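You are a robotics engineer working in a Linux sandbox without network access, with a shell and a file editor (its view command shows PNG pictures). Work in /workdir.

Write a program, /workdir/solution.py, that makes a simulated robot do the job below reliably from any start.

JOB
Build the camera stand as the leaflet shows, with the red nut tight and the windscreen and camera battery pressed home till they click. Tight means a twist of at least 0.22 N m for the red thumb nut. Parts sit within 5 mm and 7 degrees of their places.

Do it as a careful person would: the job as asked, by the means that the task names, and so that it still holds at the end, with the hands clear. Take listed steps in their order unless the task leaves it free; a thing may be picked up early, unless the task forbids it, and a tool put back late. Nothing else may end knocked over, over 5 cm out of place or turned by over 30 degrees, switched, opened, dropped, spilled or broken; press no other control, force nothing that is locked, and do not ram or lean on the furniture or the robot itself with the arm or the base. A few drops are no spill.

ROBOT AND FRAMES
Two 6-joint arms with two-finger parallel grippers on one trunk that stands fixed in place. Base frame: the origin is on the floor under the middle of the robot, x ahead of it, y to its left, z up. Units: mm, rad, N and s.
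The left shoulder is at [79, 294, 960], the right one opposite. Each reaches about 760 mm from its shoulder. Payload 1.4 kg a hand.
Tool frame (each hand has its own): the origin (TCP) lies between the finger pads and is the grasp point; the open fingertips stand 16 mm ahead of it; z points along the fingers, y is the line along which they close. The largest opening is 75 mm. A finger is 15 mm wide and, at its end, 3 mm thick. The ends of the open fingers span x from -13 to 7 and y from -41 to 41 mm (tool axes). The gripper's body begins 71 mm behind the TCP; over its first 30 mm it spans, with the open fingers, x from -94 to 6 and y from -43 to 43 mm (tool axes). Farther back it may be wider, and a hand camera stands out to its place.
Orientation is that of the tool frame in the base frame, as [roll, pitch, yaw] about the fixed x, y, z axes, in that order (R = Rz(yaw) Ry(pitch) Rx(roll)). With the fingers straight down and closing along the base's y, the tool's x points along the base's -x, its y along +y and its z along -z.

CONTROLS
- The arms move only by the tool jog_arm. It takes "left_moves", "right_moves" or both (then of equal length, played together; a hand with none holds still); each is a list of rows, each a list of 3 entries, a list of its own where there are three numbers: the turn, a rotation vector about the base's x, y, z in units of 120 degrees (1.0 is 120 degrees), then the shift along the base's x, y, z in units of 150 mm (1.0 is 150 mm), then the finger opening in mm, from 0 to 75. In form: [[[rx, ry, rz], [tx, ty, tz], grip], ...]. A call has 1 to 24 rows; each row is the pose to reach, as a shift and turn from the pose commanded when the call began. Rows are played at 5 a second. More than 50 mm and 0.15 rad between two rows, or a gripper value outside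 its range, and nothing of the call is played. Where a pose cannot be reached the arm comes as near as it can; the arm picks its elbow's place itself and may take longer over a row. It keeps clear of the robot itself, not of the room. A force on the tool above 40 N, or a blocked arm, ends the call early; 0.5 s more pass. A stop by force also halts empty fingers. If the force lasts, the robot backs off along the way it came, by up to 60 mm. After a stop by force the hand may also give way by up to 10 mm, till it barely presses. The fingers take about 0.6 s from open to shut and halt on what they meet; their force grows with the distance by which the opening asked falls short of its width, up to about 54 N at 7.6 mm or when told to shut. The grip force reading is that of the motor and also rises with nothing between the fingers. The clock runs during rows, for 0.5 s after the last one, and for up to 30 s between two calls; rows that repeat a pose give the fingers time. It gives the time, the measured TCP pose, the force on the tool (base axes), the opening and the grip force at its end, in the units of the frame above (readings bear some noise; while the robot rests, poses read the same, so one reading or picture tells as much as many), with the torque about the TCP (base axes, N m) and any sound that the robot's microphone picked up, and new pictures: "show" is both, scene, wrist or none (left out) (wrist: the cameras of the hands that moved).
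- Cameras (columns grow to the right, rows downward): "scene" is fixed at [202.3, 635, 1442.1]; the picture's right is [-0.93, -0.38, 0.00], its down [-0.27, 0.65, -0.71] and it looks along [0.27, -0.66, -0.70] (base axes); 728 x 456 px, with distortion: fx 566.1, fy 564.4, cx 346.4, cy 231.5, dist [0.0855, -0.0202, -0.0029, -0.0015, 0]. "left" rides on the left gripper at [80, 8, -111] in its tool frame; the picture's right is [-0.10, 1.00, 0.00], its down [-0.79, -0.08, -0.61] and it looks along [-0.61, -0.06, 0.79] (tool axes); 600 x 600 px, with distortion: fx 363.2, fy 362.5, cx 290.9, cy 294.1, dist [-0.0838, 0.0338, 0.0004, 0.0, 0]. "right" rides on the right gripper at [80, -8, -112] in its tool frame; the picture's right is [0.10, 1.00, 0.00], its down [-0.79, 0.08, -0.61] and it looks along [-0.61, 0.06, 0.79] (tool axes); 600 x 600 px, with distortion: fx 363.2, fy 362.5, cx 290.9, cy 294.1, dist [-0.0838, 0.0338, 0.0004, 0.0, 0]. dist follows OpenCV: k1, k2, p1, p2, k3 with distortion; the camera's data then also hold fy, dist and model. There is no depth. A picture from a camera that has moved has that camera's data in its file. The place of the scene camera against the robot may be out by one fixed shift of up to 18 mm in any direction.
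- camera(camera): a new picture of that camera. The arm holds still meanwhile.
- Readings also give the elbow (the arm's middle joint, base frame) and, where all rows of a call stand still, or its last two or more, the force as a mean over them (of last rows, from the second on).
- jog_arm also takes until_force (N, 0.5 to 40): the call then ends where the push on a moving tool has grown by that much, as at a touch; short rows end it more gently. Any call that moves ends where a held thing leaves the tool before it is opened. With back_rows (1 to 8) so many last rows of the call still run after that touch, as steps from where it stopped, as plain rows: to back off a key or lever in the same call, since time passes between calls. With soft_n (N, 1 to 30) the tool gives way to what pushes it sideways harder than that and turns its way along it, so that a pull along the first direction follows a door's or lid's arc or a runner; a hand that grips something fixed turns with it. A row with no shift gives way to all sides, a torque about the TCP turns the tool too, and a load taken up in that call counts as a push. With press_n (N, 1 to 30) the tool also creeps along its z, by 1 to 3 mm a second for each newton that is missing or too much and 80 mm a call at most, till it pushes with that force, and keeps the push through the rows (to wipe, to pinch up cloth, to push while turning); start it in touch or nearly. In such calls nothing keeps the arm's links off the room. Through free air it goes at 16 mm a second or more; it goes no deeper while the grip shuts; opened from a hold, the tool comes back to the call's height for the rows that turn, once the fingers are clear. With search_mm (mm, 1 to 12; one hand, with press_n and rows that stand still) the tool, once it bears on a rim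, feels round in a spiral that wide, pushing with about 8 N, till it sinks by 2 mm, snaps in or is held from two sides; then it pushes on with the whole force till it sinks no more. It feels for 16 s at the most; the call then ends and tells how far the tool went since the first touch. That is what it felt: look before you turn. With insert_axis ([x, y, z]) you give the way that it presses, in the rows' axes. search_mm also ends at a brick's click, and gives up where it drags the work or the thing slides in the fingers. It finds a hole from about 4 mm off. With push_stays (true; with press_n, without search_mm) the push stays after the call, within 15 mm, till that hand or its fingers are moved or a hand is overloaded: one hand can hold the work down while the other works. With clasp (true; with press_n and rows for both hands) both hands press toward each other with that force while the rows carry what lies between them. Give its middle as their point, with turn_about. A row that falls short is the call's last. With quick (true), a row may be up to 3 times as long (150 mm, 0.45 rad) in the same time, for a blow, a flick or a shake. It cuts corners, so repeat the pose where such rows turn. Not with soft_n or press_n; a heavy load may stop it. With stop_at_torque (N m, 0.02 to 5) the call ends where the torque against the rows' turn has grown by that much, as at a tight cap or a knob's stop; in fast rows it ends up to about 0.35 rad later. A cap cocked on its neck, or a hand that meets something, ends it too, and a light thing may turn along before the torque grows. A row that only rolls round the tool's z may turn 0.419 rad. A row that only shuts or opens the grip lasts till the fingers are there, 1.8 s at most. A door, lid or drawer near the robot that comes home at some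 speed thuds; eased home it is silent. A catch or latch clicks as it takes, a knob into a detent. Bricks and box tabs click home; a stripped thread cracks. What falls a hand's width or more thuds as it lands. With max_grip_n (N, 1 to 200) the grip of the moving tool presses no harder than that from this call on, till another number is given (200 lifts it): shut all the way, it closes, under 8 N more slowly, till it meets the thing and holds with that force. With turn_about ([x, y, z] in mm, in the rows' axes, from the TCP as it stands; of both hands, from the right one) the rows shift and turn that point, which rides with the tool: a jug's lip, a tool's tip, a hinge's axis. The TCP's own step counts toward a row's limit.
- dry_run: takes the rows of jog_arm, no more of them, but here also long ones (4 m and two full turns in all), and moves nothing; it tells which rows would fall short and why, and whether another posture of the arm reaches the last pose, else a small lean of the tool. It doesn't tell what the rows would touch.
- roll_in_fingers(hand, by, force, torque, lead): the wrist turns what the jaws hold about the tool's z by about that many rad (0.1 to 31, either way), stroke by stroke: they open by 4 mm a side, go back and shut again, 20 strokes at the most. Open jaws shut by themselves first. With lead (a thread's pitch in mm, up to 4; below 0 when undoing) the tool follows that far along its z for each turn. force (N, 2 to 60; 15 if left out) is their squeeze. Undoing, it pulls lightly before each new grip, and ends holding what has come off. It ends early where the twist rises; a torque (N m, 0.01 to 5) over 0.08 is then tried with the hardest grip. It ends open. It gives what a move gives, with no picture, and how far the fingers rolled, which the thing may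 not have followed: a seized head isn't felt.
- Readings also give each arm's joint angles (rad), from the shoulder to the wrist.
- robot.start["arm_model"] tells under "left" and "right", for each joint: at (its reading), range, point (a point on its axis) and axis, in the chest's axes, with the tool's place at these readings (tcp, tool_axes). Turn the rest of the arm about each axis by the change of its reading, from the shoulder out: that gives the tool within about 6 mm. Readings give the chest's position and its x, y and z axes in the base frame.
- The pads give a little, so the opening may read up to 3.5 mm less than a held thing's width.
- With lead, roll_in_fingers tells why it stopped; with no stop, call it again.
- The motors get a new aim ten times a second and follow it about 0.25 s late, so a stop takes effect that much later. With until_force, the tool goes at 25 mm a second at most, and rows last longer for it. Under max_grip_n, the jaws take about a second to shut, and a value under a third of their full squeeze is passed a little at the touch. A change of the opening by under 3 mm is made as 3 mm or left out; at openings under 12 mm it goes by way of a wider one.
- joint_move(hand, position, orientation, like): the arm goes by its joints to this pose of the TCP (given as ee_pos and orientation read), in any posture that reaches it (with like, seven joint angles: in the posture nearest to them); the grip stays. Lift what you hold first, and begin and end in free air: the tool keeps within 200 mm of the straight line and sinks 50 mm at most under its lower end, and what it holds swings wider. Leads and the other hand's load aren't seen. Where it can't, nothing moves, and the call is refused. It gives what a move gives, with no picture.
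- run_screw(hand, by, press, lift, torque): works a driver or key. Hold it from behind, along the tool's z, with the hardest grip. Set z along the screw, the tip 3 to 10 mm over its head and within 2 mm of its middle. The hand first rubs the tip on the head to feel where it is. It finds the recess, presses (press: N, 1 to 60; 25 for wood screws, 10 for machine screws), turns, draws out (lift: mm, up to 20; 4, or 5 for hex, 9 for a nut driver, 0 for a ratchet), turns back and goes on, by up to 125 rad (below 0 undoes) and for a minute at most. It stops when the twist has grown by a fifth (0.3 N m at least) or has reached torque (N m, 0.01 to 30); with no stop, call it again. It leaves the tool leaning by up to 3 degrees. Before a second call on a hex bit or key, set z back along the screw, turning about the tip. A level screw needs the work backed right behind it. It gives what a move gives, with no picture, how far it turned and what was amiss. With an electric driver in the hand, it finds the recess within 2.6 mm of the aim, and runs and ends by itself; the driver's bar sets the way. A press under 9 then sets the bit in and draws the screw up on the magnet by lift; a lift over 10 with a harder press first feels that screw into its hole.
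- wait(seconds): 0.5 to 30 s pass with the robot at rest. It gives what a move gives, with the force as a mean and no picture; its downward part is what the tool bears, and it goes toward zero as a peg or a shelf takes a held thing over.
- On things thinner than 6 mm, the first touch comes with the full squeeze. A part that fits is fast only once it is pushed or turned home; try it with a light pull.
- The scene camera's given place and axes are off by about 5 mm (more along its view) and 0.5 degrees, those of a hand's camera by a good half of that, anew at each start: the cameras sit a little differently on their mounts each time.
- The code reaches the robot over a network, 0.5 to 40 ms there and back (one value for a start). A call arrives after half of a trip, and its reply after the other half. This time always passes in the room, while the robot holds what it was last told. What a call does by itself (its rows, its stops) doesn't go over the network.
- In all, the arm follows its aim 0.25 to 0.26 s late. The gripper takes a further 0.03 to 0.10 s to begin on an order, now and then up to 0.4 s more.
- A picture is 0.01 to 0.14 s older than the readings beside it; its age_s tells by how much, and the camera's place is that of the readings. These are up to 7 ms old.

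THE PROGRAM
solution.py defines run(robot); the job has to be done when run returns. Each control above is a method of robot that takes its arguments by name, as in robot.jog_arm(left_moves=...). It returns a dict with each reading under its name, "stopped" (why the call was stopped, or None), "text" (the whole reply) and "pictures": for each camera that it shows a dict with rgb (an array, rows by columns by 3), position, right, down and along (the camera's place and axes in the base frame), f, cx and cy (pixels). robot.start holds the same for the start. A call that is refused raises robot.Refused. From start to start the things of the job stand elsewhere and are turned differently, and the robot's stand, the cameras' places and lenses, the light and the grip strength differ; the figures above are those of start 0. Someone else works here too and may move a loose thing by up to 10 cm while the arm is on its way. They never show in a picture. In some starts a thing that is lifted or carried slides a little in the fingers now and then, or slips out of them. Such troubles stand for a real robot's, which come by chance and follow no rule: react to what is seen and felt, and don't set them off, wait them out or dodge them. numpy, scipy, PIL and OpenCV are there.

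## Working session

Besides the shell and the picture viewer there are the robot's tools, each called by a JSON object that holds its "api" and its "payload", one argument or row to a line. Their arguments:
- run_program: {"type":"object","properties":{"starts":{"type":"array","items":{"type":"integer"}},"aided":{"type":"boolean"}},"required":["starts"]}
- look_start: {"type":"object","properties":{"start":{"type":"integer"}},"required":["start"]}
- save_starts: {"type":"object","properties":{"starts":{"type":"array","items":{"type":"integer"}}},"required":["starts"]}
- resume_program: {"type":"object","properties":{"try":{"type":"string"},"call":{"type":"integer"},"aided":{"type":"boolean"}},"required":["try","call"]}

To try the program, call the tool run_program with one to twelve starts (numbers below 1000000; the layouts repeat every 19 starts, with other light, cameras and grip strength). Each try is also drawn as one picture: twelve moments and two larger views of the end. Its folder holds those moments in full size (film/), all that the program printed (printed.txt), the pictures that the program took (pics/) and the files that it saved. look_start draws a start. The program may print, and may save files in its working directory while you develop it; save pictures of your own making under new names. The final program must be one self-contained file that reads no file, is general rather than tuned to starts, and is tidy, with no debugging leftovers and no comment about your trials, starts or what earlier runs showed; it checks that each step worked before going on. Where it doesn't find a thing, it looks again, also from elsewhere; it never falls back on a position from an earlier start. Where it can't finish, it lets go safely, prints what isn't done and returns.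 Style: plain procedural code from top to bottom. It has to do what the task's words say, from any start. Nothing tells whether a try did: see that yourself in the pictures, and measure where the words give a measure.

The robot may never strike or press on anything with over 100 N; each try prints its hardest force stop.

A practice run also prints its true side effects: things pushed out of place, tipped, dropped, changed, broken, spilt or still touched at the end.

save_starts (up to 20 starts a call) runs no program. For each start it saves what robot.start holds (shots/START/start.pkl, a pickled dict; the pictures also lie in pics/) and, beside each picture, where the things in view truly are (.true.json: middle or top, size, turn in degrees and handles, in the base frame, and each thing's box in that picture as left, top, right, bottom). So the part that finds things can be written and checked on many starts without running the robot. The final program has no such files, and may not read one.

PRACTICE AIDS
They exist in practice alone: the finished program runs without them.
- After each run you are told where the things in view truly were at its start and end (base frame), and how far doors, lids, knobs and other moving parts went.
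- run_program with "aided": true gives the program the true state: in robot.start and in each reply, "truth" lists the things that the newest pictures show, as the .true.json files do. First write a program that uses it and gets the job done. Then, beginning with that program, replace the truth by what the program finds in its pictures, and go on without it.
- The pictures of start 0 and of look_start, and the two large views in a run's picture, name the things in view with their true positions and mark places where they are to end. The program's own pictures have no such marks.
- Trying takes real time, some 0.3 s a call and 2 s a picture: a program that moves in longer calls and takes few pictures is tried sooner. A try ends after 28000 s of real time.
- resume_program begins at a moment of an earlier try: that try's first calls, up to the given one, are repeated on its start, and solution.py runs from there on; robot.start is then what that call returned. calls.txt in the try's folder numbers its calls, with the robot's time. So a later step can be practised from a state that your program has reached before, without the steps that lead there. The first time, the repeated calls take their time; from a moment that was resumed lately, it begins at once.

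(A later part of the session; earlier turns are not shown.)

```bash
cd /workdir; cat src/g_looking.py src/h_finding.py
```

```text
# ---------------------------------------------------------------- looking

GAZE = unit(np.array([0, -0.33, 1.0]))
BOARD_POINTS = np.array([p for p in level_grid(BOARD, 15, 0).reshape(-1, 3) if not within(PLATE, p, 15)])


def body_pose(V, b):
    return V.tool @ b.pose if b.hand else b.pose


def robot_bodies(job, V):
    """The grippers and links as bodies that may hide things."""
    found = []
    for hand in job.hands.values():
        own = V.hand == hand.name
        (fingers, pose), (links, back) = arm_solids(hand, bare=own)
        found += [body(fingers, np.eye(4), hand.name)] if own else [body(fingers, pose), body(links, back)]
    return found


def things_as_seen(job, views, skip=()):
    own = {V.hand for V in views}
    return [b if b.hand in own else body(b.shape, place_of(job, b)) for name, b in job.things.items()
            if name in PARTS and name not in skip]


def snap(job, hand):
    return view(job.robot.camera(camera=hand.name)["pictures"][hand.name], hand.name)


def fit_kit(V, others, sigmas, start=np.zeros(6)):
    trial, kit = copy(V), body(KIT, np.eye(4))
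    settle([trial], [kit], sigmas, others, start)
    trial.share, trial.seen, trial.met = kit.share, kit.seen, kit.met
    return trial


def look(job, hand, V=None):
    """Takes a picture and finds from the kit's edges where it was taken from."""
    V = V or snap(job, hand)
    expect(hand, V)
    V.robot, others = robot_bodies(job, V), things_as_seen(job, [V])
    best = fit_kit(V, others, (6, 5, 4, 3, 2, 1.5, 1, 1))
    if best.share < 0.72 and best.seen > 80:
        unsure, wide, chance = copy(hand), copy(V), np.random.default_rng(0)
        unsure.doubt = hand.doubt + np.diag(np.r_[np.zeros(18), np.full(6, 0.012 ** 2)])
        expect(unsure, wide)
        for _ in range(14):
            trial = fit_kit(wide, others, (14, 10, 7, 5, 3, 2, 1.5, 1, 1), chance.multivariate_normal(np.zeros(6), wide.doubt))
            if trial.share > best.share + 0.1 and trial.seen > 0.7 * best.seen:
                best, hand.doubt = trial, unsure.doubt if trial.share > 0.55 else hand.doubt
            if best.share > 0.72:
                break
    V.share = best.share
    if best.share > 0.55:
        learn(hand, best)
        V = best
    board = BOARD_POINTS[in_sight(V, BOARD_POINTS, [(b.shape, body_pose(V, b), 3) for b in V.robot + others])]
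    if len(board) > 40 or hand.white is None:
        hand.white = np.median(sample(V.rgb, pixels(V, board)) if len(board) else V.rgb.reshape(-1, 3), 0)
    V.white = hand.white
    return V


def viewpoint(job, hand, points, distances, cost=None, skip=(), keep_off=()):
    """A tool pose from which the hand's camera sees the points; cost rates the directions toward the camera."""
    target = points.mean(0)
    heading, rise, span, roll = (a.ravel() for a in np.meshgrid(
        np.radians(np.arange(0, 360, 15)), np.radians([12, 25, 40, 55, 70]), distances, np.radians(np.arange(0, 360, 30))))
    back = np.c_[np.cos(rise) * np.cos(heading), np.cos(rise) * np.sin(heading), np.sin(rise)]
    level = unit(np.cross(Z, back))
    right = np.cos(roll)[:, None] * level + np.sin(roll)[:, None] * np.cross(back, level)
    lenses = np.tile(np.eye(4), (len(back), 1, 1))
    lenses[:, :3, :3] = np.stack([right, np.cross(right, back), -back], 2) @ np.array([X, np.cross(GAZE, X), GAZE])
    lenses[:, :3, 3] = target + span[:, None] * back
    poses = lenses @ inv(hand.mount)
    q = postures_for(hand, poses)
    costs = (0.15 * np.linalg.norm(q - posture(hand), axis=1) + 3 * np.maximum(0, 0.35 - leeway(q))
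             + 0.004 * np.abs(span - distances[0]) + (0 if cost is None else cost(back)))
    for T in hand.shunned:
        costs += 2.5 * alike(poses, T, 80, 25)
    order = np.argsort(costs)
    order = order[leeway(q[order]) > 0.1]
    solids = obstacles(job, hand) + list(keep_off)
    screens = obstacles(job, hand, (*skip, "unknown"))
    best = None
    for batch in np.array_split(order, len(order) // 60 + 1):
        if not len(batch) or best is not None and costs[batch[0]] > best[0]:
            break
        for k in batch[clearance(hand, q[batch], solids, WIDEST, load_skin(job, hand)) > 20]:
            covered = np.any([hidden(S, carry(inv(T), points), carry(inv(T), lenses[k, :3, 3]), 0) for S, T in screens], 0)
            if best is None or costs[k] + 3 * covered.mean() < best[0]:
                best = costs[k] + 3 * covered.mean(), poses[k]
    if best is None:
        raise Trouble(f"the {hand.name} camera finds no place to look from")
    return best[1]


def from_above(back):
    return 3 * (1 - back[:, 2])


def aslant(back):
    return 3 * np.abs(back[:, 2] - 0.65)


def look_at(job, points, distances, cost, skip=()):
    """Looks at points with the hand on their side of the table."""
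    hand = job.hands["left" if carry(kit_pose(job.hands["left"]), points.mean(0))[1] > 0 else "right"]
    park(job, job.hands[OTHER[hand.name]])
    travel(job, hand, viewpoint(job, hand, points, distances, cost, skip), WIDEST)
    return look(job, hand)


def greenness(V):
    r, g, b = V.rgb.transpose(2, 0, 1)
    return np.clip((g - np.maximum(r, b)) / (g + 15), 0, 0.25)


def fit_plate(job, hand, V):
    """Finds the kit from the plate's green patch in this view, and learns the arm's errors from it."""
    V.tool, V.mount = tool_pose(hand), hand.mount
    green = greenness(V)
    outlines = cv2.findContours((green > 0.11).astype(np.uint8), cv2.RETR_EXTERNAL, cv2.CHAIN_APPROX_NONE)[0]
    patch = shape([*KIT.pieces[:1], painted(box(*PLATE, 0, PLATE_TOP), None, 1000)])
    for outline in sorted(outlines, key=cv2.contourArea, reverse=True)[:2]:
        middle, sides, angle = cv2.minAreaRect(on_level(V, outline[:, 0], PLATE_TOP)[:, :2].astype(np.float32))
        if not (85 < min(sides) < 140 and 150 < max(sides) < 220):
            continue
        heading = (angle + (90 if sides[0] > sides[1] else 0) + 90) % 180 - 90
        trial = copy(hand)
        trial.kit = kit_pose(hand) @ frame((*middle, 0)) @ spin(Z, heading) @ frame((-np.mean(GREEN[:2]), 0, 0))
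        rough = copy(V)
        rough.tone = cv2.merge([200 * green] * 3)
        expect(trial, rough)
        settle([rough], [body(patch, np.eye(4))], (20, 15, 10, 6, 4, 3, 2, 1.5),
               [body(gripper(hand.width, True), np.eye(4), hand.name)])
        learn(trial, rough)
        job.hands[hand.name] = trial
        fitted = look(job, trial, V)
        if fitted.share > 0.6:
            return fitted
        job.hands[hand.name] = hand
    return None


def find_kit(job, name):
    """Lets one hand look over the table till it has the plate well in view."""
    for x, y in ((0, 0), (0, 0), (0, 130), (0, -130), (-90, 0), (90, 0), (0, 250), (0, -250)):
        hand = job.hands[name]
        patch = carry(frame((x - 20, y, PLATE_TOP)), square(50, 80, 0))
        travel(job, hand, viewpoint(job, hand, patch, (400, 450), from_above), WIDEST)
        V = snap(job, hand)
        fit_mount(hand, V)
        V = fit_plate(job, hand, V)
        if V:
            return V
    raise Trouble("the stand plate is not to be found")


# ---------------------------------------------------------------- finding the parts

WORK_AREA = (-200, 225, -480, 480)
LOOKOUTS = ((130, -100), (130, 130), (-110, 0), (-110, 200), (-120, -200), (40, 300), (40, -300), (-100, 380),
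            (-100, -380), (170, -330))
LOW_THINGS = solid([box(-330, 330, -450, 450, 0, 70)])
HUES = {"red": (-6, 20), "orange": (-53, 15), "yellow": (-78, 13), "blue": (138, 25)}
PAST_THE_EDGE = box(-600, -186, -900, 900, -60, TABLE_TOP)
PLAIN = {"silver": 75, "white": 151}  # These are told from what lies round them, within so many pixels.
RESTING, HINTED = (3, 3, 2, 5, 5, 8), (1.5, 1.5, 2, 2, 2, 3)


def colour_map(V, colour):
    """From 1 where the picture has this colour to -1 where it has not."""
    if colour not in V.maps:
        r, g, b = np.log((V.rgb + 4) / (V.white + 4).astype(np.float32)).transpose(2, 0, 1)
        strength, light = np.hypot(r - g, b - g), np.maximum(np.maximum(r, g), b)
        if colour in HUES:
            hue, width = HUES[colour]
            value = np.minimum((strength - 0.33) / 0.1, (width - np.abs(np.degrees(np.arctan2(b - g, r - g)) - hue)) / 6)
        elif colour == "dark":
            value = np.minimum((-0.45 - light) / 0.15, (0.3 - strength) / 0.08)
        elif colour == "light":
            value = np.maximum((light + 0.6) / 0.12, (strength - 0.17) / 0.06)
        else:
            plate = region(V, KIT.pieces[2]) > 0
            usual = cv2.medianBlur(np.clip(80 * light * ~plate + 160, 0, 255).astype(np.uint8), PLAIN[colour])
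            odd = light - (usual - 160.0) / 80
            odd = np.maximum(np.abs(odd) if colour == "silver" else odd,
                             cv2.medianBlur(np.uint8(100 * np.minimum(strength, 2)), 75) / 300)
            value = np.minimum((np.where(plate, (light + 0.95) / 3, odd) - 0.1) / 0.06, (0.25 - strength) / 0.08)
        V.maps[colour] = np.clip(value, -1, 1).astype(np.float32)
    return V.maps[colour]


def outline(V, piece, pose):
    """The outline of a convex piece in the picture, or None."""
    corners = np.vstack([piece["low"], piece["high"]]) if "low" in piece else piece["edges"][:, 0]
    points = carry(inv(lens_pose(V)) @ pose, corners)
    points = points[points[:, 2] > 20]
    return cv2.convexHull(np.round(project(V, points)).astype(np.int32)) if len(points) > 2 else None


def region(V, piece):
    """1 where the picture shows a large fixed piece, else 0."""
    edge = np.concatenate([np.linspace(a, b, 12) for a, b in piece["edges"][:, :2]])
    image, polygon = np.zeros(V.rgb.shape[:2], np.float32), outline(V, dict(edges=edge[:, None]), np.eye(4))
    return image if polygon is None else cv2.fillConvexPoly(image, polygon, 1)


def unexplained(V, colour, others):
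    """1 where the picture may show a part of this colour, 0 where something known stands."""
    mask = np.ones(V.rgb.shape[:2], np.float32)
    if colour not in HUES:
        plate = region(V, KIT.pieces[2])
        mask = (1 - region(V, PAST_THE_EDGE)) * (1 - region(V, LEAFLET.pieces[0])) * (1 - plate)
        mask = np.maximum(mask, cv2.erode(plate, np.ones((3, 3))) if colour in PLAIN else region(V, KIT.pieces[0]))
    known = [(p, np.eye(4)) for p in KIT.pieces[3:]]
    for piece, pose in known + [(p, body_pose(V, b)) for b in V.robot + others for p in b.shape.pieces]:
        polygon = outline(V, piece, pose) if "planes" in piece else None
        if polygon is not None:
            cv2.fillConvexPoly(mask, polygon, 0)
    return cv2.erode(mask, np.ones((5, 5)))


def figure(V, S, pose):
    """The part as the view would show it: 1 for its colour, 2 for its patch; and where that cut-out lies."""
    eye = carry(inv(pose), lens_pose(V)[:3, 3])
    polygons = [(outline(V, p, pose), 1 if "planes" in p else 2) for p in S.pieces if p.get("colour") == S.colour
                or p.get("colour") == S.patch and (unit(eye - p["edges"][:, 0]) * p["edges"][:, 2]).sum(1).max() > 0.15]
    if any(polygon is None for polygon, _ in polygons):
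        return None, None
    x, y, width, height = cv2.boundingRect(np.vstack([polygon for polygon, _ in polygons]))
    if max(width, height) > 900:
        return None, None
    drawing = np.zeros((height, width), np.uint8)
    for polygon, value in polygons:
        cv2.fillConvexPoly(drawing, polygon - (x, y), value)
    return drawing, np.array([x, y])


def cut_out(image, corner, shape_):
    return cv2.warpAffine(image, np.c_[np.eye(2), -corner], shape_[::-1], flags=cv2.INTER_NEAREST)


def colour_match(V, S, pose, mask):
    """For the part's body and its patch, the area in mm2 that has the right colour less the rest; and the whole area."""
    drawing, corner = figure(V, S, pose)
    if drawing is None:
        return 0.0, 0.0, 0.0
    weight = cut_out(mask, corner, drawing.shape) * (np.linalg.norm(
        carry(pose, S.middle) - lens_pose(V)[:3, 3]) / V.lens[0, 0]) ** 2
    return *((cut_out(colour_map(V, colour), corner, drawing.shape) * weight)[drawing == value].sum()
             for value, colour in ((1, S.colour), (2, S.patch))), weight[drawing > 0].sum()


def seeds(S, views, masks):
    """The places with most of the part's colour, each with the view that shows it best."""
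    grid = level_grid(WORK_AREA, 5, carry(S.rests[0], S.core)[2])
    flat = grid.reshape(-1, 3)
    maps = [(sample(cv2.GaussianBlur((colour_map(V, S.colour) + 0.7) * mask, (0, 0), 9), pixels(V, flat))
             * in_sight(V, flat, [])).reshape(grid.shape[:2]) for V, mask in zip(views, masks)]
    total = np.sum(maps, 0) * ~within(TRAY_AREA, grid, -10) * np.where(grid[..., 0] > BOARD[1], 0.6, 1)
    for _ in range(5):
        k = np.unravel_index(total.argmax(), total.shape)
        if total[k] < 0.25:
            return
        total[np.linalg.norm(grid - grid[k], axis=2) < 45] = 0
        yield grid[k], int(np.argmax([m[k] / np.linalg.norm(lens_pose(V)[:3, 3] - grid[k]) ** 0.3
                                      for m, V in zip(maps, views)]))


def guesses(S, V, mask, seed):
    """For each side that the part can lie on, the ways in which its outline best covers its colour near a seed."""
    evidence, level, spot, kept = colour_map(V, S.colour) * mask, float(ground(seed)), pixels(V, seed), []
    patch = np.maximum(evidence, colour_map(V, S.patch) * mask * 0.5)
    for rest in S.rests:
        found = []
        for yaw in range(0, 360, 10):
            pose = spin(Z, yaw) @ rest
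            core = carry(pose, S.core)
            drawing, corner = figure(V, S, frame(on_level(V, spot, level + core[2])[0] - core) @ pose)
            if drawing is None:
                continue
            pad = max(drawing.shape) * 2 // 3
            window = np.add(drawing.shape, 2 * pad).tolist()
            match = sum(cv2.matchTemplate(cut_out(image, corner - pad, window), np.float32(drawing == value), cv2.TM_CCORR)
                        for value, image in ((1, evidence), (2, patch)) if (drawing == value).any())
            _, score, _, shift = cv2.minMaxLoc(match)
            there = on_level(V, spot + shift - pad, level + core[2])[0]
            found.append((score, frame(there - core + (ground(there) - level) * Z) @ pose))
        best = []
        for score, pose in sorted(found, key=lambda f: -f[0]):
            if len(best) < 4 and all(differ(S, pose, T, 15, 35) for _, T in best):
                best.append((score, pose))
        kept += best
    return [pose for score, pose in kept if score > 0.4 * max(score for score, _ in kept)]


def nearest_turn(S, pose, aim):
    """Of the poses in which the part looks as in this one, the one turned most like aim."""
    best = max((pose @ T for T in S.turns), key=lambda T: np.trace(T[:3, :3].T @ aim[:3, :3]))
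    if S.round:
        D = best[:3, :3].T @ aim[:3, :3]
        best = best @ spin(Z, np.degrees(np.arctan2(D[1, 0] - D[0, 1], D[0, 0] + D[1, 1])))
    return best


def offset(S, pose, aim):
    """How many mm and degrees a part is from where it should be."""
    pose = nearest_turn(S, pose, aim)
    return np.linalg.norm(carry(pose, S.middle) - carry(aim, S.middle)), size(apart(pose, aim))[1]


def twins(S, pose):
    """The other poses in which the part's coloured body fills the same room."""
    found = [pose]
    for T in S.twins:
        if all(differ(S, pose @ T, other, 6, 25) for other in found) and carry(pose @ T, S.corners)[:, 2].min() > -15:
            found.append(pose @ T)
    return found[1:]


def jostled(S, pose, seed):
    """Some poses near to this one."""
    core = frame(carry(pose, S.core))
    steps = np.random.default_rng(seed).normal(size=(6, 6)) * [4, 4, 4, 0.1 + 0.08 * seed, 0.1 + 0.08 * seed, 0.2]
    return [nudge(core, step) @ inv(core) @ pose for step in steps]


def differ(S, A, B, mm, degrees):
    shift, angle = offset(S, A, B)
    return shift > mm or angle > degrees


def grounded(S, pose):
    """The pose, raised if need be till no corner lies under the ground."""
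    corners = carry(pose, S.corners)
    return raised(pose, np.clip((ground(corners, -3) - corners[:, 2]).max(), 0, 4))


def is_borne(S, pose, others):
    """Whether a part could stay at this pose: it rests on something and, unless upright in a hole, cuts into nothing."""
    points = carry(pose, S.skin)
    gaps = np.min([distance(F, points) for F in FIXTURES]
                  + [distance(b.shape, carry(inv(b.pose), points)) for b in others], 0)
    cuts = (points[:, 2] - ground(points, -3)).min() < -3 or gaps.min() < -3 and abs(pose[2, 2]) < 0.95
    feet = points[np.minimum(gaps, points[:, 2] - ground(points, 3)) < 3, :2].astype(np.float32)
    return not cuts and len(feet) > 0 and cv2.pointPolygonTest(cv2.convexHull(feet), carry(pose, S.core)[:2], True) > -6


def hollow_match(V, S, pose):
    """For a part that is open at the bottom only: from 1 if the end in view fits that to -1 if it does not."""
    top = S.corners[:, 2].max()
    facing = unit(carry(inv(pose), lens_pose(V)[:3, 3]) - S.middle)[2]
    middle, rim = (carry(pose, ring(radius, 16, top * (facing > 0))) for radius in (4, 12.5))
    if abs(facing) < 0.45 or not in_sight(V, middle, [(b.shape, body_pose(V, b), 0) for b in V.robot]).all():
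        return 0
    inner, outer = (sample(V.rgb, pixels(V, points))[:, 0] + 4 for points in (middle, rim))
    return -np.sign(facing) * np.clip((np.log(np.median(outer) / np.percentile(inner, 20)) - 0.16) / 0.1, -1, 1)


def rate(S, pose, views, masks, others, spread=RESTING):
    """Fits a guess to the views that show it and tells how well it agrees with them."""
    used = [k for k, V in enumerate(views) if in_sight(V, carry(pose, S.skin[::20]), [
        (b.shape, body_pose(V, b), 0) for b in V.robot]).mean() > 0.3]
    b = body(S, pose, spread=spread)
    b.score, b.share, b.match, b.patch, b.area, b.seen, b.borne = -np.inf, 0, 0, 0, 0, 0, False
    if used:
        settle([copy(views[k]) for k in used], [b], (4, 3, 3, 2, 1.5, 1, 1), [body(KIT, np.eye(4)), *others])
        match, b.patch, b.area = np.sum([colour_match(views[k], S, b.pose, masks[k]) for k in used], 0)
        usual = max(np.abs(T[2, :3] - b.pose[2, :3]).max() < 0.5 for T in [S.rests[0] @ T for T in S.turns] + [np.eye(4)])
        b.match, b.pose = (match + b.patch) / max(b.area, 1), grounded(S, b.pose)
        b.borne = is_borne(S, b.pose, others)
        b.score = (b.met - 0.38 * b.seen + match / (40 if S.colour in PLAIN else 12) + b.patch / 12
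                   + (10 + 0.02 * b.seen) * (int(usual) + 2 * int(b.borne)))
    return b


def plausible(b):
    if distance(LEAFLET, carry(b.pose, b.shape.middle)[None])[0] < -3:
        return False
    if b.shape.colour in PLAIN:
        return (b.patch >= 0 and (b.area > 300 or b.spread == HINTED)
                and (b.seen > 50 and b.share > 0.68 if b.borne else b.seen > 150 and b.share > 0.85))
    return b.seen > 30 and any(b.share > share and b.match > match for share, match in ((0.55, 0.25), (0.72, -0.3), (0.88, -0.6)))


def search(job, name, views, hints=()):
    """All the ways in which the views allow the part to lie, the best first."""
    S, others = PARTS[name], things_as_seen(job, [], (name,))
    masks = [unexplained(V, S.colour, others) for V in views]

    def rated(poses, spread=RESTING):
        return sorted((rate(S, pose, views, masks, others, spread) for pose in poses), key=lambda b: -b.score)

    def improved(b):
        for again in range(3):
            if b.share > 0.4 and (b.share < 0.75 or not b.borne):
                b = max(b, *rated(jostled(S, b.pose, again)), key=lambda b: b.score)
        return b

    found = rated(hints, HINTED)
    found += map(improved, found[:1])
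    for seed, k in seeds(S, views, masks):
        if any(plausible(b) and b.share > 0.72 and b.borne for b in found):
            break
        first = rated(guesses(S, views[k], masks[k], seed))
        for b in map(improved, first[:3]):
            found += [b, *rated(twins(S, b.pose))]
        found += first[3:]
    found = sorted(filter(plausible, found), key=lambda b: -b.score)
    return [b for k, b in enumerate(found) if all(differ(S, b.pose, o.pose, 6, 25) for o in found[:k])]


def holder_poses(S):
    return [frame(S.holder[:3]) @ T for T in about_z(4 if len(S.turns) == 1 else 1)] if S.holder else []


def adopt(job, name, found):
    """Enters a part at its likeliest pose, along with the rival poses."""
    S, best = PARTS[name], found[0]
    job.things[name] = body(S, best.pose)
    job.things[name].rivals = ([(0, best.pose @ T) for T in flat_turns(2 * S.middle[2])[::2]] if S.hollow else
                               [(b.score, b.pose) for b in found])


def hunt(job, name, views=()):
    """Looks for a part where it was last seen and then all over the table, and makes sure from a second side."""
    if name in job.things:
        forget(job, name)
    S, views, hints, spots = PARTS[name], list(views), holder_poses(PARTS[name]), [np.r_[spot, 50] for spot in LOOKOUTS]
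    if name in job.lost:
        last = carry(job.lost[name], S.middle)
        hints.append(job.lost[name])
        spots = [np.r_[last[:2], min(last[2], 50)], *sorted(spots, key=lambda spot: np.linalg.norm(spot - last))]
        if is_due(job, name) and np.linalg.norm((last - carry(seat_of(job, name), S.middle))[:2]) < 40:
            hints += [raised(seat_of(job, name), height) @ spin(axis, lean) for height in np.arange(0, S.rim + 4, 5)
                      for axis, lean in ((X, 0), (X, 8), (X, -8), (Y, 8), (Y, -8))]
            spots.insert(0, carry(seat_of(job, name), S.middle))
    for spot in spots:
        job.things["unknown"] = body(LOW_THINGS, np.eye(4))
        try:
            views.append(look_at(job, square(20, 20, spot[2], spot), (300, 350, 400, 250),
                                 from_above if spot[2] <= 50 else aslant))
            found = search(job, name, views, hints)
            if found:
                adopt(job, name, found)
                sight = unit(lens_pose(views[-1])[:3, 3] - carry(found[0].pose, S.middle))
                views.append(look_at(job, carry(found[0].pose, S.skin[::40]), (250, 300, 350),
                                     lambda back: aslant(back) + 3 * np.abs(back @ sight - 0.75), (name,)))
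                found = search(job, name, views, [b.pose for b in found[:3]] + hints)
                if found:
                    return adopt(job, name, found)
        except Trouble as trouble:
            print(f"while looking for the {name}: {trouble}")
        finally:
            del job.things["unknown"]
        job.things.pop(name, None)
    raise Trouble(f"the {name} is not to be found")
```

```bash
cd /workdir; cat src/i_grasps.py src/j_handling.py
```

```text
# ---------------------------------------------------------------- choosing grasps

FINGERTIP, APPROACH, REGRASP, FREE_LIFT = 15.7, 45.0, 3.0, 30.0

# The least leeway in the joints (rad) and room (mm) for a grasp that is planned, and for one that is already made.
PLANNED, MADE = (0.07, 3.5), (0.02, 2.0)


def backed(T, length):
    return T @ frame((0, 0, -length))


def opened(width, by=15):
    return min(width + by, WIDEST)


def grasps_of(S):
    """The tool poses, in the part's frame, in which the fingers hold the part and touch it nowhere else."""
    if not hasattr(S, "grasps"):
        rows = []
        for point, axis, width, cost in S.grips:
            across = np.roll(axis, 1)
            middle = frame(point, np.c_[np.cross(axis, across), axis, across])
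            shut, wide = gripper(width + 1), gripper(opened(width))
            for angle, flip, (beyond, extra) in product(range(0, 360, 15), (0, 180), ((13, 0), (8, 0.2), (3, 0.7))):
                T = backed(middle @ spin(Y, angle) @ spin(Z, flip), FINGERTIP - beyond)
                points = carry(inv(T), S.skin[::2])
                if distance(shut, points).min() > 0 and distance(wide, np.vstack([points, points + 20 * Z])).min() > 2.5:
                    rows.append((T, width, cost + extra))
        S.grasps = grasp_list(*zip(*rows))
    return S.grasps


def grasp_list(poses, widths, costs, limits=PLANNED):
    return SimpleNamespace(poses=np.array(poses), widths=np.array(widths, float), costs=np.array(costs, float),
                           limits=limits)


def tire_of(S, grasp):
    """Makes a grasp dearer each time that it is used, so that the hands never go round in circles."""
    grasps = grasps_of(S)
    grasps.costs += 1.5 * np.any([alike(grasps.poses, T @ grasp, 12, 10) for T in S.turns], 0)


def lowest(tools):
    return (tools[:, 2, :3] @ OUTERMOST.T).min(1) + tools[:, 2, 3]


def tool_costs(hand, tools, widths, lift, solids, by=15, limits=PLANNED):
    """What it costs to come to these tool poses from behind and to rise from them; inf where it cannot be done."""
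    costs = np.full(len(tools), np.inf)
    i = np.flatnonzero((tools[:, 2, 2] < 0.5) & (lowest(tools) > TABLE_TOP))
    postures = [postures_for(hand, T) for T in (tools[i], backed(tools[i], APPROACH), raised(tools[i], lift))]
    margin = np.min([leeway(q) for q in postures], 0)
    postures.append((2 * postures[0] + postures[1]) / 3)
    for width in set(widths[i[margin > limits[0]]]):
        k = np.flatnonzero((margin > limits[0]) & (widths[i] == width))
        if solids is None:
            free = room(spread_over(tools[i[k]], gripper(opened(width, by)).corners), [])
        else:
            free = np.min([clearance(hand, q[k], solids, opened(width, by)) for q in postures], 0)
        costs[i[k]] = np.where(free > limits[1], np.interp(margin[k], (0.07, 0.15, 0.3), (1.4, 0.45, 0))
                               + 0.2 * np.maximum(0, 7 - free), np.inf)
    for T in hand.shunned:
        costs += 2.5 * alike(tools, T, 60, 22)
    return costs + 0.6 * np.maximum(0, 0.2 + SIDE[hand.name] * tools[:, 1, 2])


def access(hand, S, grasps, pose, lift, solids=None, by=15):
    """What each grasp costs with the part at this pose, and the turn of the part that suits it best."""
    turns = np.array(S.turns)
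    tools = (pose @ turns[:, None] @ grasps.poses).reshape(-1, 4, 4)
    costs = tool_costs(hand, tools, np.tile(grasps.widths, len(turns)), lift, solids, by, grasps.limits)
    costs = costs.reshape(len(turns), -1)
    return costs.min(0), turns[costs.argmin(0)]


def is_due(job, name):
    """Whether all the parts that come before this one are in."""
    return job.done >= set(list(PARTS)[:list(PARTS).index(name)])


def seat_of(job, name):
    S = PARTS[name]
    return S.seat if S.base == "kit" else job.things[S.base].pose @ S.seat


def lift_for(job, name):
    """How far a part has to rise to be clear of its holder or its seat."""
    S, pose = PARTS[name], job.things[name].pose
    if S.holder and np.linalg.norm(carry(pose, S.middle)[:2] - S.holder[:2]) < 10 and abs(pose[2, 2]) > 0.9:
        return S.holder[3] + 18
    if is_due(job, name) and offset(S, pose, seat_of(job, name))[0] < S.depth + 5:
        return S.depth + 18
    return FREE_LIFT


def free_spots(job, name, count):
    """Level spots on the plate or the board that are far from all else, the best first."""
    S, left = PARTS[name], job.hands["left"]
    spots = level_grid(BOARD, 10, 0).reshape(-1, 3)
    spots[:, 2] = ground(spots)
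    reach = S.radius + 6
    flat = within(PLATE, spots, -reach) | (within(BOARD, spots, -reach) & ~within(PLATE, spots, reach))
    spots = spots[flat]
    free = room(spots[:, None] + np.outer([15, 60, 120, 170], Z), obstacles(job, left, (name,), False), 110, False)
    score = np.where(free > reach + 12, free - 0.25 * np.linalg.norm(carry(kit_pose(left), spots)[:, :2] - (370, 0), axis=1),
                     -np.inf)
    found = []
    while len(found) < count and score.max() > -np.inf:
        found.append(spots[score.argmax()])
        score[np.linalg.norm(spots - found[-1], axis=1) < 440 / count] = -np.inf
    return found


def resting_poses(job, name):
    S = PARTS[name]
    return [frame(spot) @ T @ rest for spot in free_spots(job, name, 4) for rest in S.rests[:S.firm] for T in about_z(12)]


def meeting_poses(job, S):
    """Poses over the table in which a part might be passed from hand to hand."""
    chance, count = np.random.default_rng(0), 40000
    poses = np.tile(np.eye(4), (count, 1, 1))
    poses[:, :3, :3] = Rotation.random(count, chance).as_matrix()
    poses[:, :3, 3] = chance.uniform((-155, -240, 60), (-70, 240, 220), (count, 3)) - kit_pose(job.hands["left"])[1, 3] * Y
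    return poses @ frame(-S.middle)


def hand_gaps(giver, width, takers):
    """The gap between one gripper that holds a part and the other as it comes to each of these grasps."""
    gaps = np.zeros(len(takers.poses))
    for taker_width in set(takers.widths):
        k = takers.widths == taker_width
        poses = np.concatenate([inv(giver) @ backed(takers.poses[k], length) for length in (0, 20)])
        first, second = opened(width, 10), opened(taker_width, 12)
        gaps[k] = np.minimum(room(spread_over(poses, gripper_skin(second)[::3]), [(gripper(first), np.eye(4))], 25, False),
                             room(spread_over(inv(poses), gripper_skin(first)[::3]), [(gripper(second), np.eye(4))], 25, False)
                             ).reshape(2, -1).min(0)
    return gaps


def varied(grasps, costs, count):
    """The cheapest grasps that are not much like each other."""
    costs, chosen = costs.copy(), []
    while len(chosen) < count and costs.min() < np.inf:
        chosen.append(costs.argmin())
        costs[alike(grasps.poses, grasps.poses[chosen[-1]], 7, 18)] = np.inf
    return chosen


def meeting_costs(hand, meetings, grasp):
    costs, way = np.full(len(meetings), np.inf), meetings[:, :3, :3] @ grasp[:3, 2]
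    i = np.flatnonzero((way[:, 0] > -0.6) & (way[:, 1] * SIDE[hand.name] < 0.3) & (way[:, 2] < 0.5))
    tools = meetings[i] @ grasp
    margin = leeway(postures_for(hand, tools))
    i, tools, margin = i[margin > 0.08], tools[margin > 0.08], margin[margin > 0.08]
    margin = np.minimum(margin, leeway(postures_for(hand, backed(tools, APPROACH))))
    costs[i] = np.where((margin > 0.08) & (lowest(tools) > 20), 3 * np.maximum(0, 0.3 - margin), np.inf)
    return costs


def handovers(job, S, giver, held, chosen, grasps, values):
    """Ways to pass a part on from the chosen grasps, each a cost, both grasps and the meeting pose."""
    taker = job.hands[OTHER[giver.name]]
    turns = S.turns[::max(1, len(S.turns) // 4)]
    good = varied(grasps, values + grasps.costs, 100 // len(turns))
    if not good or not chosen:
        return []
    takers = grasp_list([T @ grasps.poses[k] for k in good for T in turns], np.repeat(grasps.widths[good], len(turns)),
                        np.repeat((values + grasps.costs)[good], len(turns)))
    meetings, ways = meeting_poses(job, S), []
    taking = np.array([meeting_costs(taker, meetings, T) for T in takers.poses])
    for k in chosen:
        giving = meeting_costs(giver, meetings, held.poses[k]) + 0.002 * meetings[:, 2, 3]
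        i = np.flatnonzero(giving < np.inf)
        gaps = hand_gaps(held.poses[k], held.widths[k], takers)
        costs = taking[:, i] + giving[i] + np.where(gaps > 5, takers.costs + 0.1 * np.maximum(0, 20 - gaps), np.inf)[:, None]
        ways += [(costs[j, m] + REGRASP, k, takers.poses[j], takers.widths[j], meetings[i[m]])
                 for j, m in np.argwhere(costs < min(costs.min(initial=99) + 1.5, 99))]
    return sorted(ways, key=lambda way: way[0])


def seating_costs(job, name, grasps):
    S = PARTS[name]
    return {hand.name: access(hand, S, grasps, raised(seat_of(job, name), S.slack), S.depth + 20 - S.slack,
                              obstacles(job, hand, (name,), False), 8) for hand in job.hands.values()}


def with_regrasp(job, name, grasps, values, wanted):
    """What finishing costs from each grasp if the part may first be set down or handed over once more."""
    S, better = PARTS[name], {side: costs.copy() for side, costs in values.items()}
    for pose in resting_poses(job, name):
        costs = {side: access(hand, S, grasps, pose, FREE_LIFT)[0] for side, hand in job.hands.items()}
        onward = min((costs[side] + grasps.costs + values[side]).min() for side in HANDS) + REGRASP
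        better = {side: np.minimum(better[side], costs[side] + onward) for side in HANDS}
    for side, hand in job.hands.items():
        for cost, k, *_ in handovers(job, S, hand, grasps, varied(grasps, wanted[side], 60), grasps, values[OTHER[side]]):
            better[side][k] = min(better[side][k], cost)
    return better


def slants(tools):
    """Changes to the tool poses, each with its cost, that a part lying free forgives: leans, swings and a shallow grip."""
    upward = tools[:, 2, :3]
    steps = [(np.tile(np.r_[0, 0, 0, np.radians(lean), 0, 0], (len(tools), 1)), 2) for lean in (6, -6)]
    steps += [(np.c_[0 * upward, np.radians(swing) * upward], 2 + abs(swing) / 10) for swing in (10, -10, 20, -20)]
    steps += [(np.c_[upward * np.clip(ground(tools[:, :3, 3], 45) + 1.3 - lowest(tools), 0, 5.5)[:, None], 0 * upward], 3)]
    for step, cost in steps:
        changes = np.tile(np.eye(4), (len(tools), 1, 1))
        changes[:, :3, 3], changes[:, :3, :3] = step[:, :3], Rotation.from_rotvec(step[:, 3:]).as_matrix()
        yield changes, cost


def picking_costs(job, name, hand, grasps):
    """For each grasp: what picking the part up costs, its turn for that, and a slant that helps the hand to reach."""
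    b, solids, lift = job.things[name], obstacles(job, hand, (name,), False), lift_for(job, name)
    turns = np.array(b.shape.turns)
    tools, widths = (b.pose @ turns[:, None] @ grasps.poses).reshape(-1, 4, 4), np.tile(grasps.widths, len(turns))
    costs, changes = tool_costs(hand, tools, widths, lift, solids), np.tile(np.eye(4), (len(tools), 1, 1))
    for change, extra in slants(tools) if lift == FREE_LIFT else ():
        i = np.flatnonzero(costs == np.inf)
        costs[i], changes[i] = tool_costs(hand, tools[i] @ change[i], widths[i], lift, solids) + extra, change[i]
    costs = costs.reshape(len(turns), -1)
    best = costs.argmin(0)
    return costs.min(0) + grasps.costs, turns[best], changes.reshape(len(turns), -1, 4, 4)[best, np.arange(len(best))]


def choose_pick(job, name):
    """The hand, the grasp, its width and the slant with which to pick a part up."""
    b, S = job.things[name], PARTS[name]
    grasps = grasps_of(S)
    if S.round and abs(b.pose[2, 2]) < 0.9:
        b.pose = b.pose @ spin(Z, np.degrees(np.arctan2(b.pose[2, 1], b.pose[2, 0])))
    picks = {side: picking_costs(job, name, hand, grasps) for side, hand in job.hands.items()}
    first = {side: picks[side][0] for side in HANDS}
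    values = {side: costs for side, (costs, _) in seating_costs(job, name, grasps).items()}
    for regrasps in range(3):
        side = min(HANDS, key=lambda side: (first[side] + values[side]).min())
        k = (first[side] + values[side]).argmin()
        if first[side][k] + values[side][k] < REGRASP * (regrasps + 1.5) or regrasps == 2:
            break
        values = with_regrasp(job, name, grasps, values, first)
    if first[side][k] + values[side][k] == np.inf:
        raise Trouble(f"no grasp leads the {name} to its place")
    b.pose = b.pose @ picks[side][1][k]
    return job.hands[side], grasps.poses[k], grasps.widths[k], picks[side][2][k]


# ---------------------------------------------------------------- picking up, passing on and setting down

IN_HAND, SLID = (4, 0.5, 4, 1.5, 8, 1.5), (8, 1, 8, 3, 18, 3)
SEATED, SETTLING = (0.4, 0.4, 1.5, 0.7, 0.7, 1.5), (1.5, 1.5, 6, 2.5, 3.5, 2.5)
COARSE, FINE = (10, 8, 6, 4, 3, 2, 1.5, 1, 1), (5, 4, 3, 2, 1.5, 1, 1, 0.8, 0.8)


def squashed(S, axis, ratio):
    """A soft shape pressed flatter along an axis."""
    A, S = np.eye(3) + (ratio - 1) * np.outer(axis, axis), copy(S)
    planes = np.c_[S.planes[:, :3] @ inv(A), S.planes[:, 3]]
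    S.planes = planes / np.linalg.norm(planes[:, :3], axis=1, keepdims=True)
    S.P, S.tangent, S.N1, S.N2 = S.P @ A, unit(S.tangent @ A), unit(S.N1 @ inv(A)), unit(S.N2 @ inv(A))
    return S


def shape_now(job, b):
    hand = job.hands.get(b.hand)
    return squashed(b.shape, b.pose[1, :3], (hand.width + 0.5) / hand.held_width) if hand and b.shape.give else b.shape


def best_start(views, b, others, hints):
    """Puts a body where its edges fit best, of its own pose, the hints and poses within about twice its spread."""
    steps = np.random.default_rng(0).normal(size=(15, 6)) * np.r_[b.spread[:3], np.radians(b.spread[3:])] * 1.8
    best = None
    for k, pose in enumerate([b.pose, *hints, *[nudge(b.pivot, step) @ inv(b.pivot) @ b.pose for step in steps]]):
        trial = body(b.shape, pose, b.hand, b.spread, b.pivot)
        settle([copy(V) for V in views], [trial], COARSE, others)
        trial.score = trial.met - 0.5 * trial.seen - 8 * (k > len(hints))
        best = trial if best is None or trial.score > best.score else best
        if best.share > 0.72 and k >= len(hints):
            break
    b.pose = best.pose


def observe(job, hands, spreads):
    """Looks with these hands' cameras and fits the named things, each within its spread, and the hands together."""
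    views = [look(job, hand) for hand in hands]
    own = [V.hand for V in views]
    bodies = {}
    for name, spread in spreads.items():
        b = job.things[name]
        pose = place_of(job, b)
        bodies[name] = (body(shape_now(job, b), b.pose, b.hand, spread, np.eye(4)) if b.hand in own else
                        body(shape_now(job, b), pose, None, spread, pose if spread in (SEATED, SETTLING) else None))
    others = [body(KIT, np.eye(4)), *things_as_seen(job, views, spreads)]
    for name, b in bodies.items():
        hints = [nearest_turn(b.shape, seat_of(job, name), b.pose)] if b.spread == SETTLING else []
        best_start(views, b, others + [o for o in bodies.values() if o is not b], hints)
    settle(views, list(bodies.values()), FINE, others)
    for name, b in bodies.items():
        b.good = b.share > 0.55 and b.seen > 25
    if all(b.good or b.seen <= 25 for b in bodies.values()):
        for hand, V in zip(hands, views):
            learn(hand, V)
    for name, b in bodies.items():
        old = job.things[name]
        if b.good:
            pose = nearest_turn(b.shape, b.pose, old.pose if b.hand == old.hand else place_of(job, old))
            pose = grounded(b.shape, pose) if b.spread == RESTING else pose
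            old.pose = pose if b.hand == old.hand else inv(tool_pose(job.hands[old.hand])) @ pose
    return views, bodies


def take(job, hand, name, grasp, width, slant=np.eye(4)):
    """Shuts the fingers on a part that lies about or that the other hand holds."""
    b = job.things[name]
    planned = place_of(job, b) @ grasp @ slant
    travel(job, hand, backed(planned, APPROACH), opened(width))
    if not observe(job, [hand], {name: RESTING if b.hand is None else (3, 3, 3, 2, 2, 2)})[1][name].good:
        raise Trouble(f"the {name} is not where it was")
    pose = place_of(job, b) @ grasp @ slant
    if leeway(postures_for(hand, pose))[0] < 0.03:
        pose = frame(pose[:3, 3], planned[:3, :3])
    glide(job, hand, backed(pose, 20), hold=2)
    glide(job, hand, pose, 5, hold=2)
    miss = size(apart(tool_pose(hand), pose))[0]
    if miss > 6:
        raise Trouble(f"the {hand.name} hand met something on its way to the {name}")
    if miss > 1.5 or slant[:3, 3].any():
        glide(job, hand, raised(pose, -2.5 * slant[:3, 3].any()), 5)
    tire_of(b.shape, grasp)
    set_grip(job, hand, 0, max_grip_n=b.shape.squeeze if width > 6 else 200)
    if not width - 4 - b.shape.give < hand.width < width + 3:
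        raise Trouble(f"the {hand.name} hand did not get hold of the {name}")
    giver = job.hands.get(b.hand)
    b.pose, b.hand = inv(grasp @ frame(slant[:3, 3])), hand.name
    hand.load, hand.held_width = name, width
    if giver:
        back_off(job, giver)


def back_off(job, hand):
    """Opens the fingers a little and draws them back."""
    hand.load = None
    set_grip(job, hand, opened(hand.held_width, 9), max_grip_n=200)
    glide(job, hand, backed(tool_pose(hand), APPROACH), 8)


def let_go(job, hand):
    b = job.things[hand.load]
    b.pose, b.hand = place_of(job, b), None
    back_off(job, hand)


def check_hold(job, hand):
    """Finds how the part lies in the fingers."""
    if not any(observe(job, [hand], {hand.load: spread})[1][hand.load].good for spread in (IN_HAND, SLID)):
        raise Trouble(f"the {hand.load} does not show in the {hand.name} hand")


def make_sure(job, name):
    """Looks at a part from close by till it is clear which way round it lies."""
    b, S = job.things[name], PARTS[name]
    taken = []
    while len(b.rivals) > 1 and b.rivals[0][0] - b.rivals[1][0] < 45 and len(taken) < 3:
        axis = b.pose[:3, :3] @ S.telltale
        V = look_at(job, carry(b.pose, S.skin[::40]), (170, 210, 260), lambda back: 4 * (
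            1 - np.abs(back @ axis)) + sum(2 * (back @ old > 0.9) for old in taken), (name,))
        taken.append(unit(lens_pose(V)[:3, 3] - b.pose[:3, 3]))
        others = things_as_seen(job, [], (name,))
        mask = unexplained(V, S.colour, others)
        fits = [rate(S, pose, [V], [mask], others) for _, pose in b.rivals]
        if not any(plausible(fit) for fit in fits):
            raise Trouble(f"the {name} is not where it was")
        b.rivals = sorted(((score + (40 * hollow_match(V, S, fit.pose) if S.hollow else fit.score), pose)
                           for (score, pose), fit in zip(b.rivals, fits)), key=lambda rival: -rival[0])
        b.pose = b.rivals[0][1]
    b.rivals = []


def pick_up(job, name):
    make_sure(job, name)
    hand, grasp, width, slant = choose_pick(job, name)
    lift = lift_for(job, name)
    park(job, job.hands[OTHER[hand.name]])
    take(job, hand, name, grasp, width, slant)
    glide(job, hand, raised(tool_pose(hand), lift), 6)
    check_hold(job, hand)


def present_grasp(job, name):
    b = job.things[name]
    return grasp_list([inv(b.pose)], [job.hands[b.hand].held_width], [0], MADE)


def set_down(job, hand, pose):
    b = job.things[hand.load]
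    travel(job, hand, raised(pose, 25) @ inv(b.pose))
    check_hold(job, hand)
    glide(job, hand, raised(pose, 8) @ inv(b.pose), hold=2)
    glide(job, hand, raised(pose, -1) @ inv(b.pose), 3)
    let_go(job, hand)
    b.pose = pose


def hand_over(job, giver, grasp, width, meeting):
    name, taker = giver.load, job.hands[OTHER[giver.name]]
    park(job, taker)
    travel(job, giver, meeting @ inv(job.things[name].pose))
    check_hold(job, giver)
    take(job, taker, name, grasp, width)
    park(job, giver)
    check_hold(job, taker)


def meeting_is_free(job, name, grasp, width, meeting):
    """Whether both arms have room at a meeting."""
    b = job.things[name]
    giver, taker = job.hands[b.hand], job.hands[OTHER[b.hand]]
    given, taken = (np.concatenate([postures_for(hand, backed(T, length)) for length in (0, APPROACH)])
                    for hand, T in ((giver, meeting @ inv(b.pose)), (taker, meeting @ grasp)))
    return (clearance(giver, given, obstacles(job, giver, (name,), False), WIDEST, load_skin(job, giver)).min() > 20
            and clearance(taker, taken, obstacles(job, taker, (name,), False), WIDEST).min() > 20
            and clearance(taker, taken, arm_solids(giver, given[0])[1:], WIDEST).min() > 25
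            and clearance(giver, given, arm_solids(taker, taken[0])[1:], WIDEST).min() > 25)


def regrasp(job, name):
    """Sets the held part down or passes it to the other hand, whichever brings it nearer to its seat."""
    S, hand = PARTS[name], job.hands[job.things[name].hand]
    grasps, held, lying_about = grasps_of(S), present_grasp(job, name), resting_poses(job, name)
    values = {side: costs for side, (costs, _) in seating_costs(job, name, grasps).items()}
    solids = {side: obstacles(job, job.hands[side], (name,), False) for side in HANDS}
    for _ in range(3):
        downs = []
        for pose in lying_about:
            (cost,), (turned,) = access(hand, S, held, pose, FREE_LIFT, solids[hand.name], 10)
            if cost < np.inf:
                onward = min((access(job.hands[side], S, grasps, pose, FREE_LIFT, solids[side])[0]
                              + grasps.costs + values[side]).min() for side in HANDS)
                downs.append((cost + REGRASP + onward, pose @ turned))
        cost, pose = min(downs, key=lambda down: down[0], default=(np.inf, None))
        for passing, _, grasp, width, meeting in handovers(job, S, hand, held, [0], grasps, values[OTHER[hand.name]])[:300]:
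            if passing + 0.5 < cost and meeting_is_free(job, name, grasp, width, meeting):
                return hand_over(job, hand, grasp, width, meeting)
        if cost < np.inf:
            return set_down(job, hand, pose)
        values = with_regrasp(job, name, grasps, values, {side: grasps.costs for side in HANDS})
    raise Trouble(f"no regrasp leads the {name} to its place")
```

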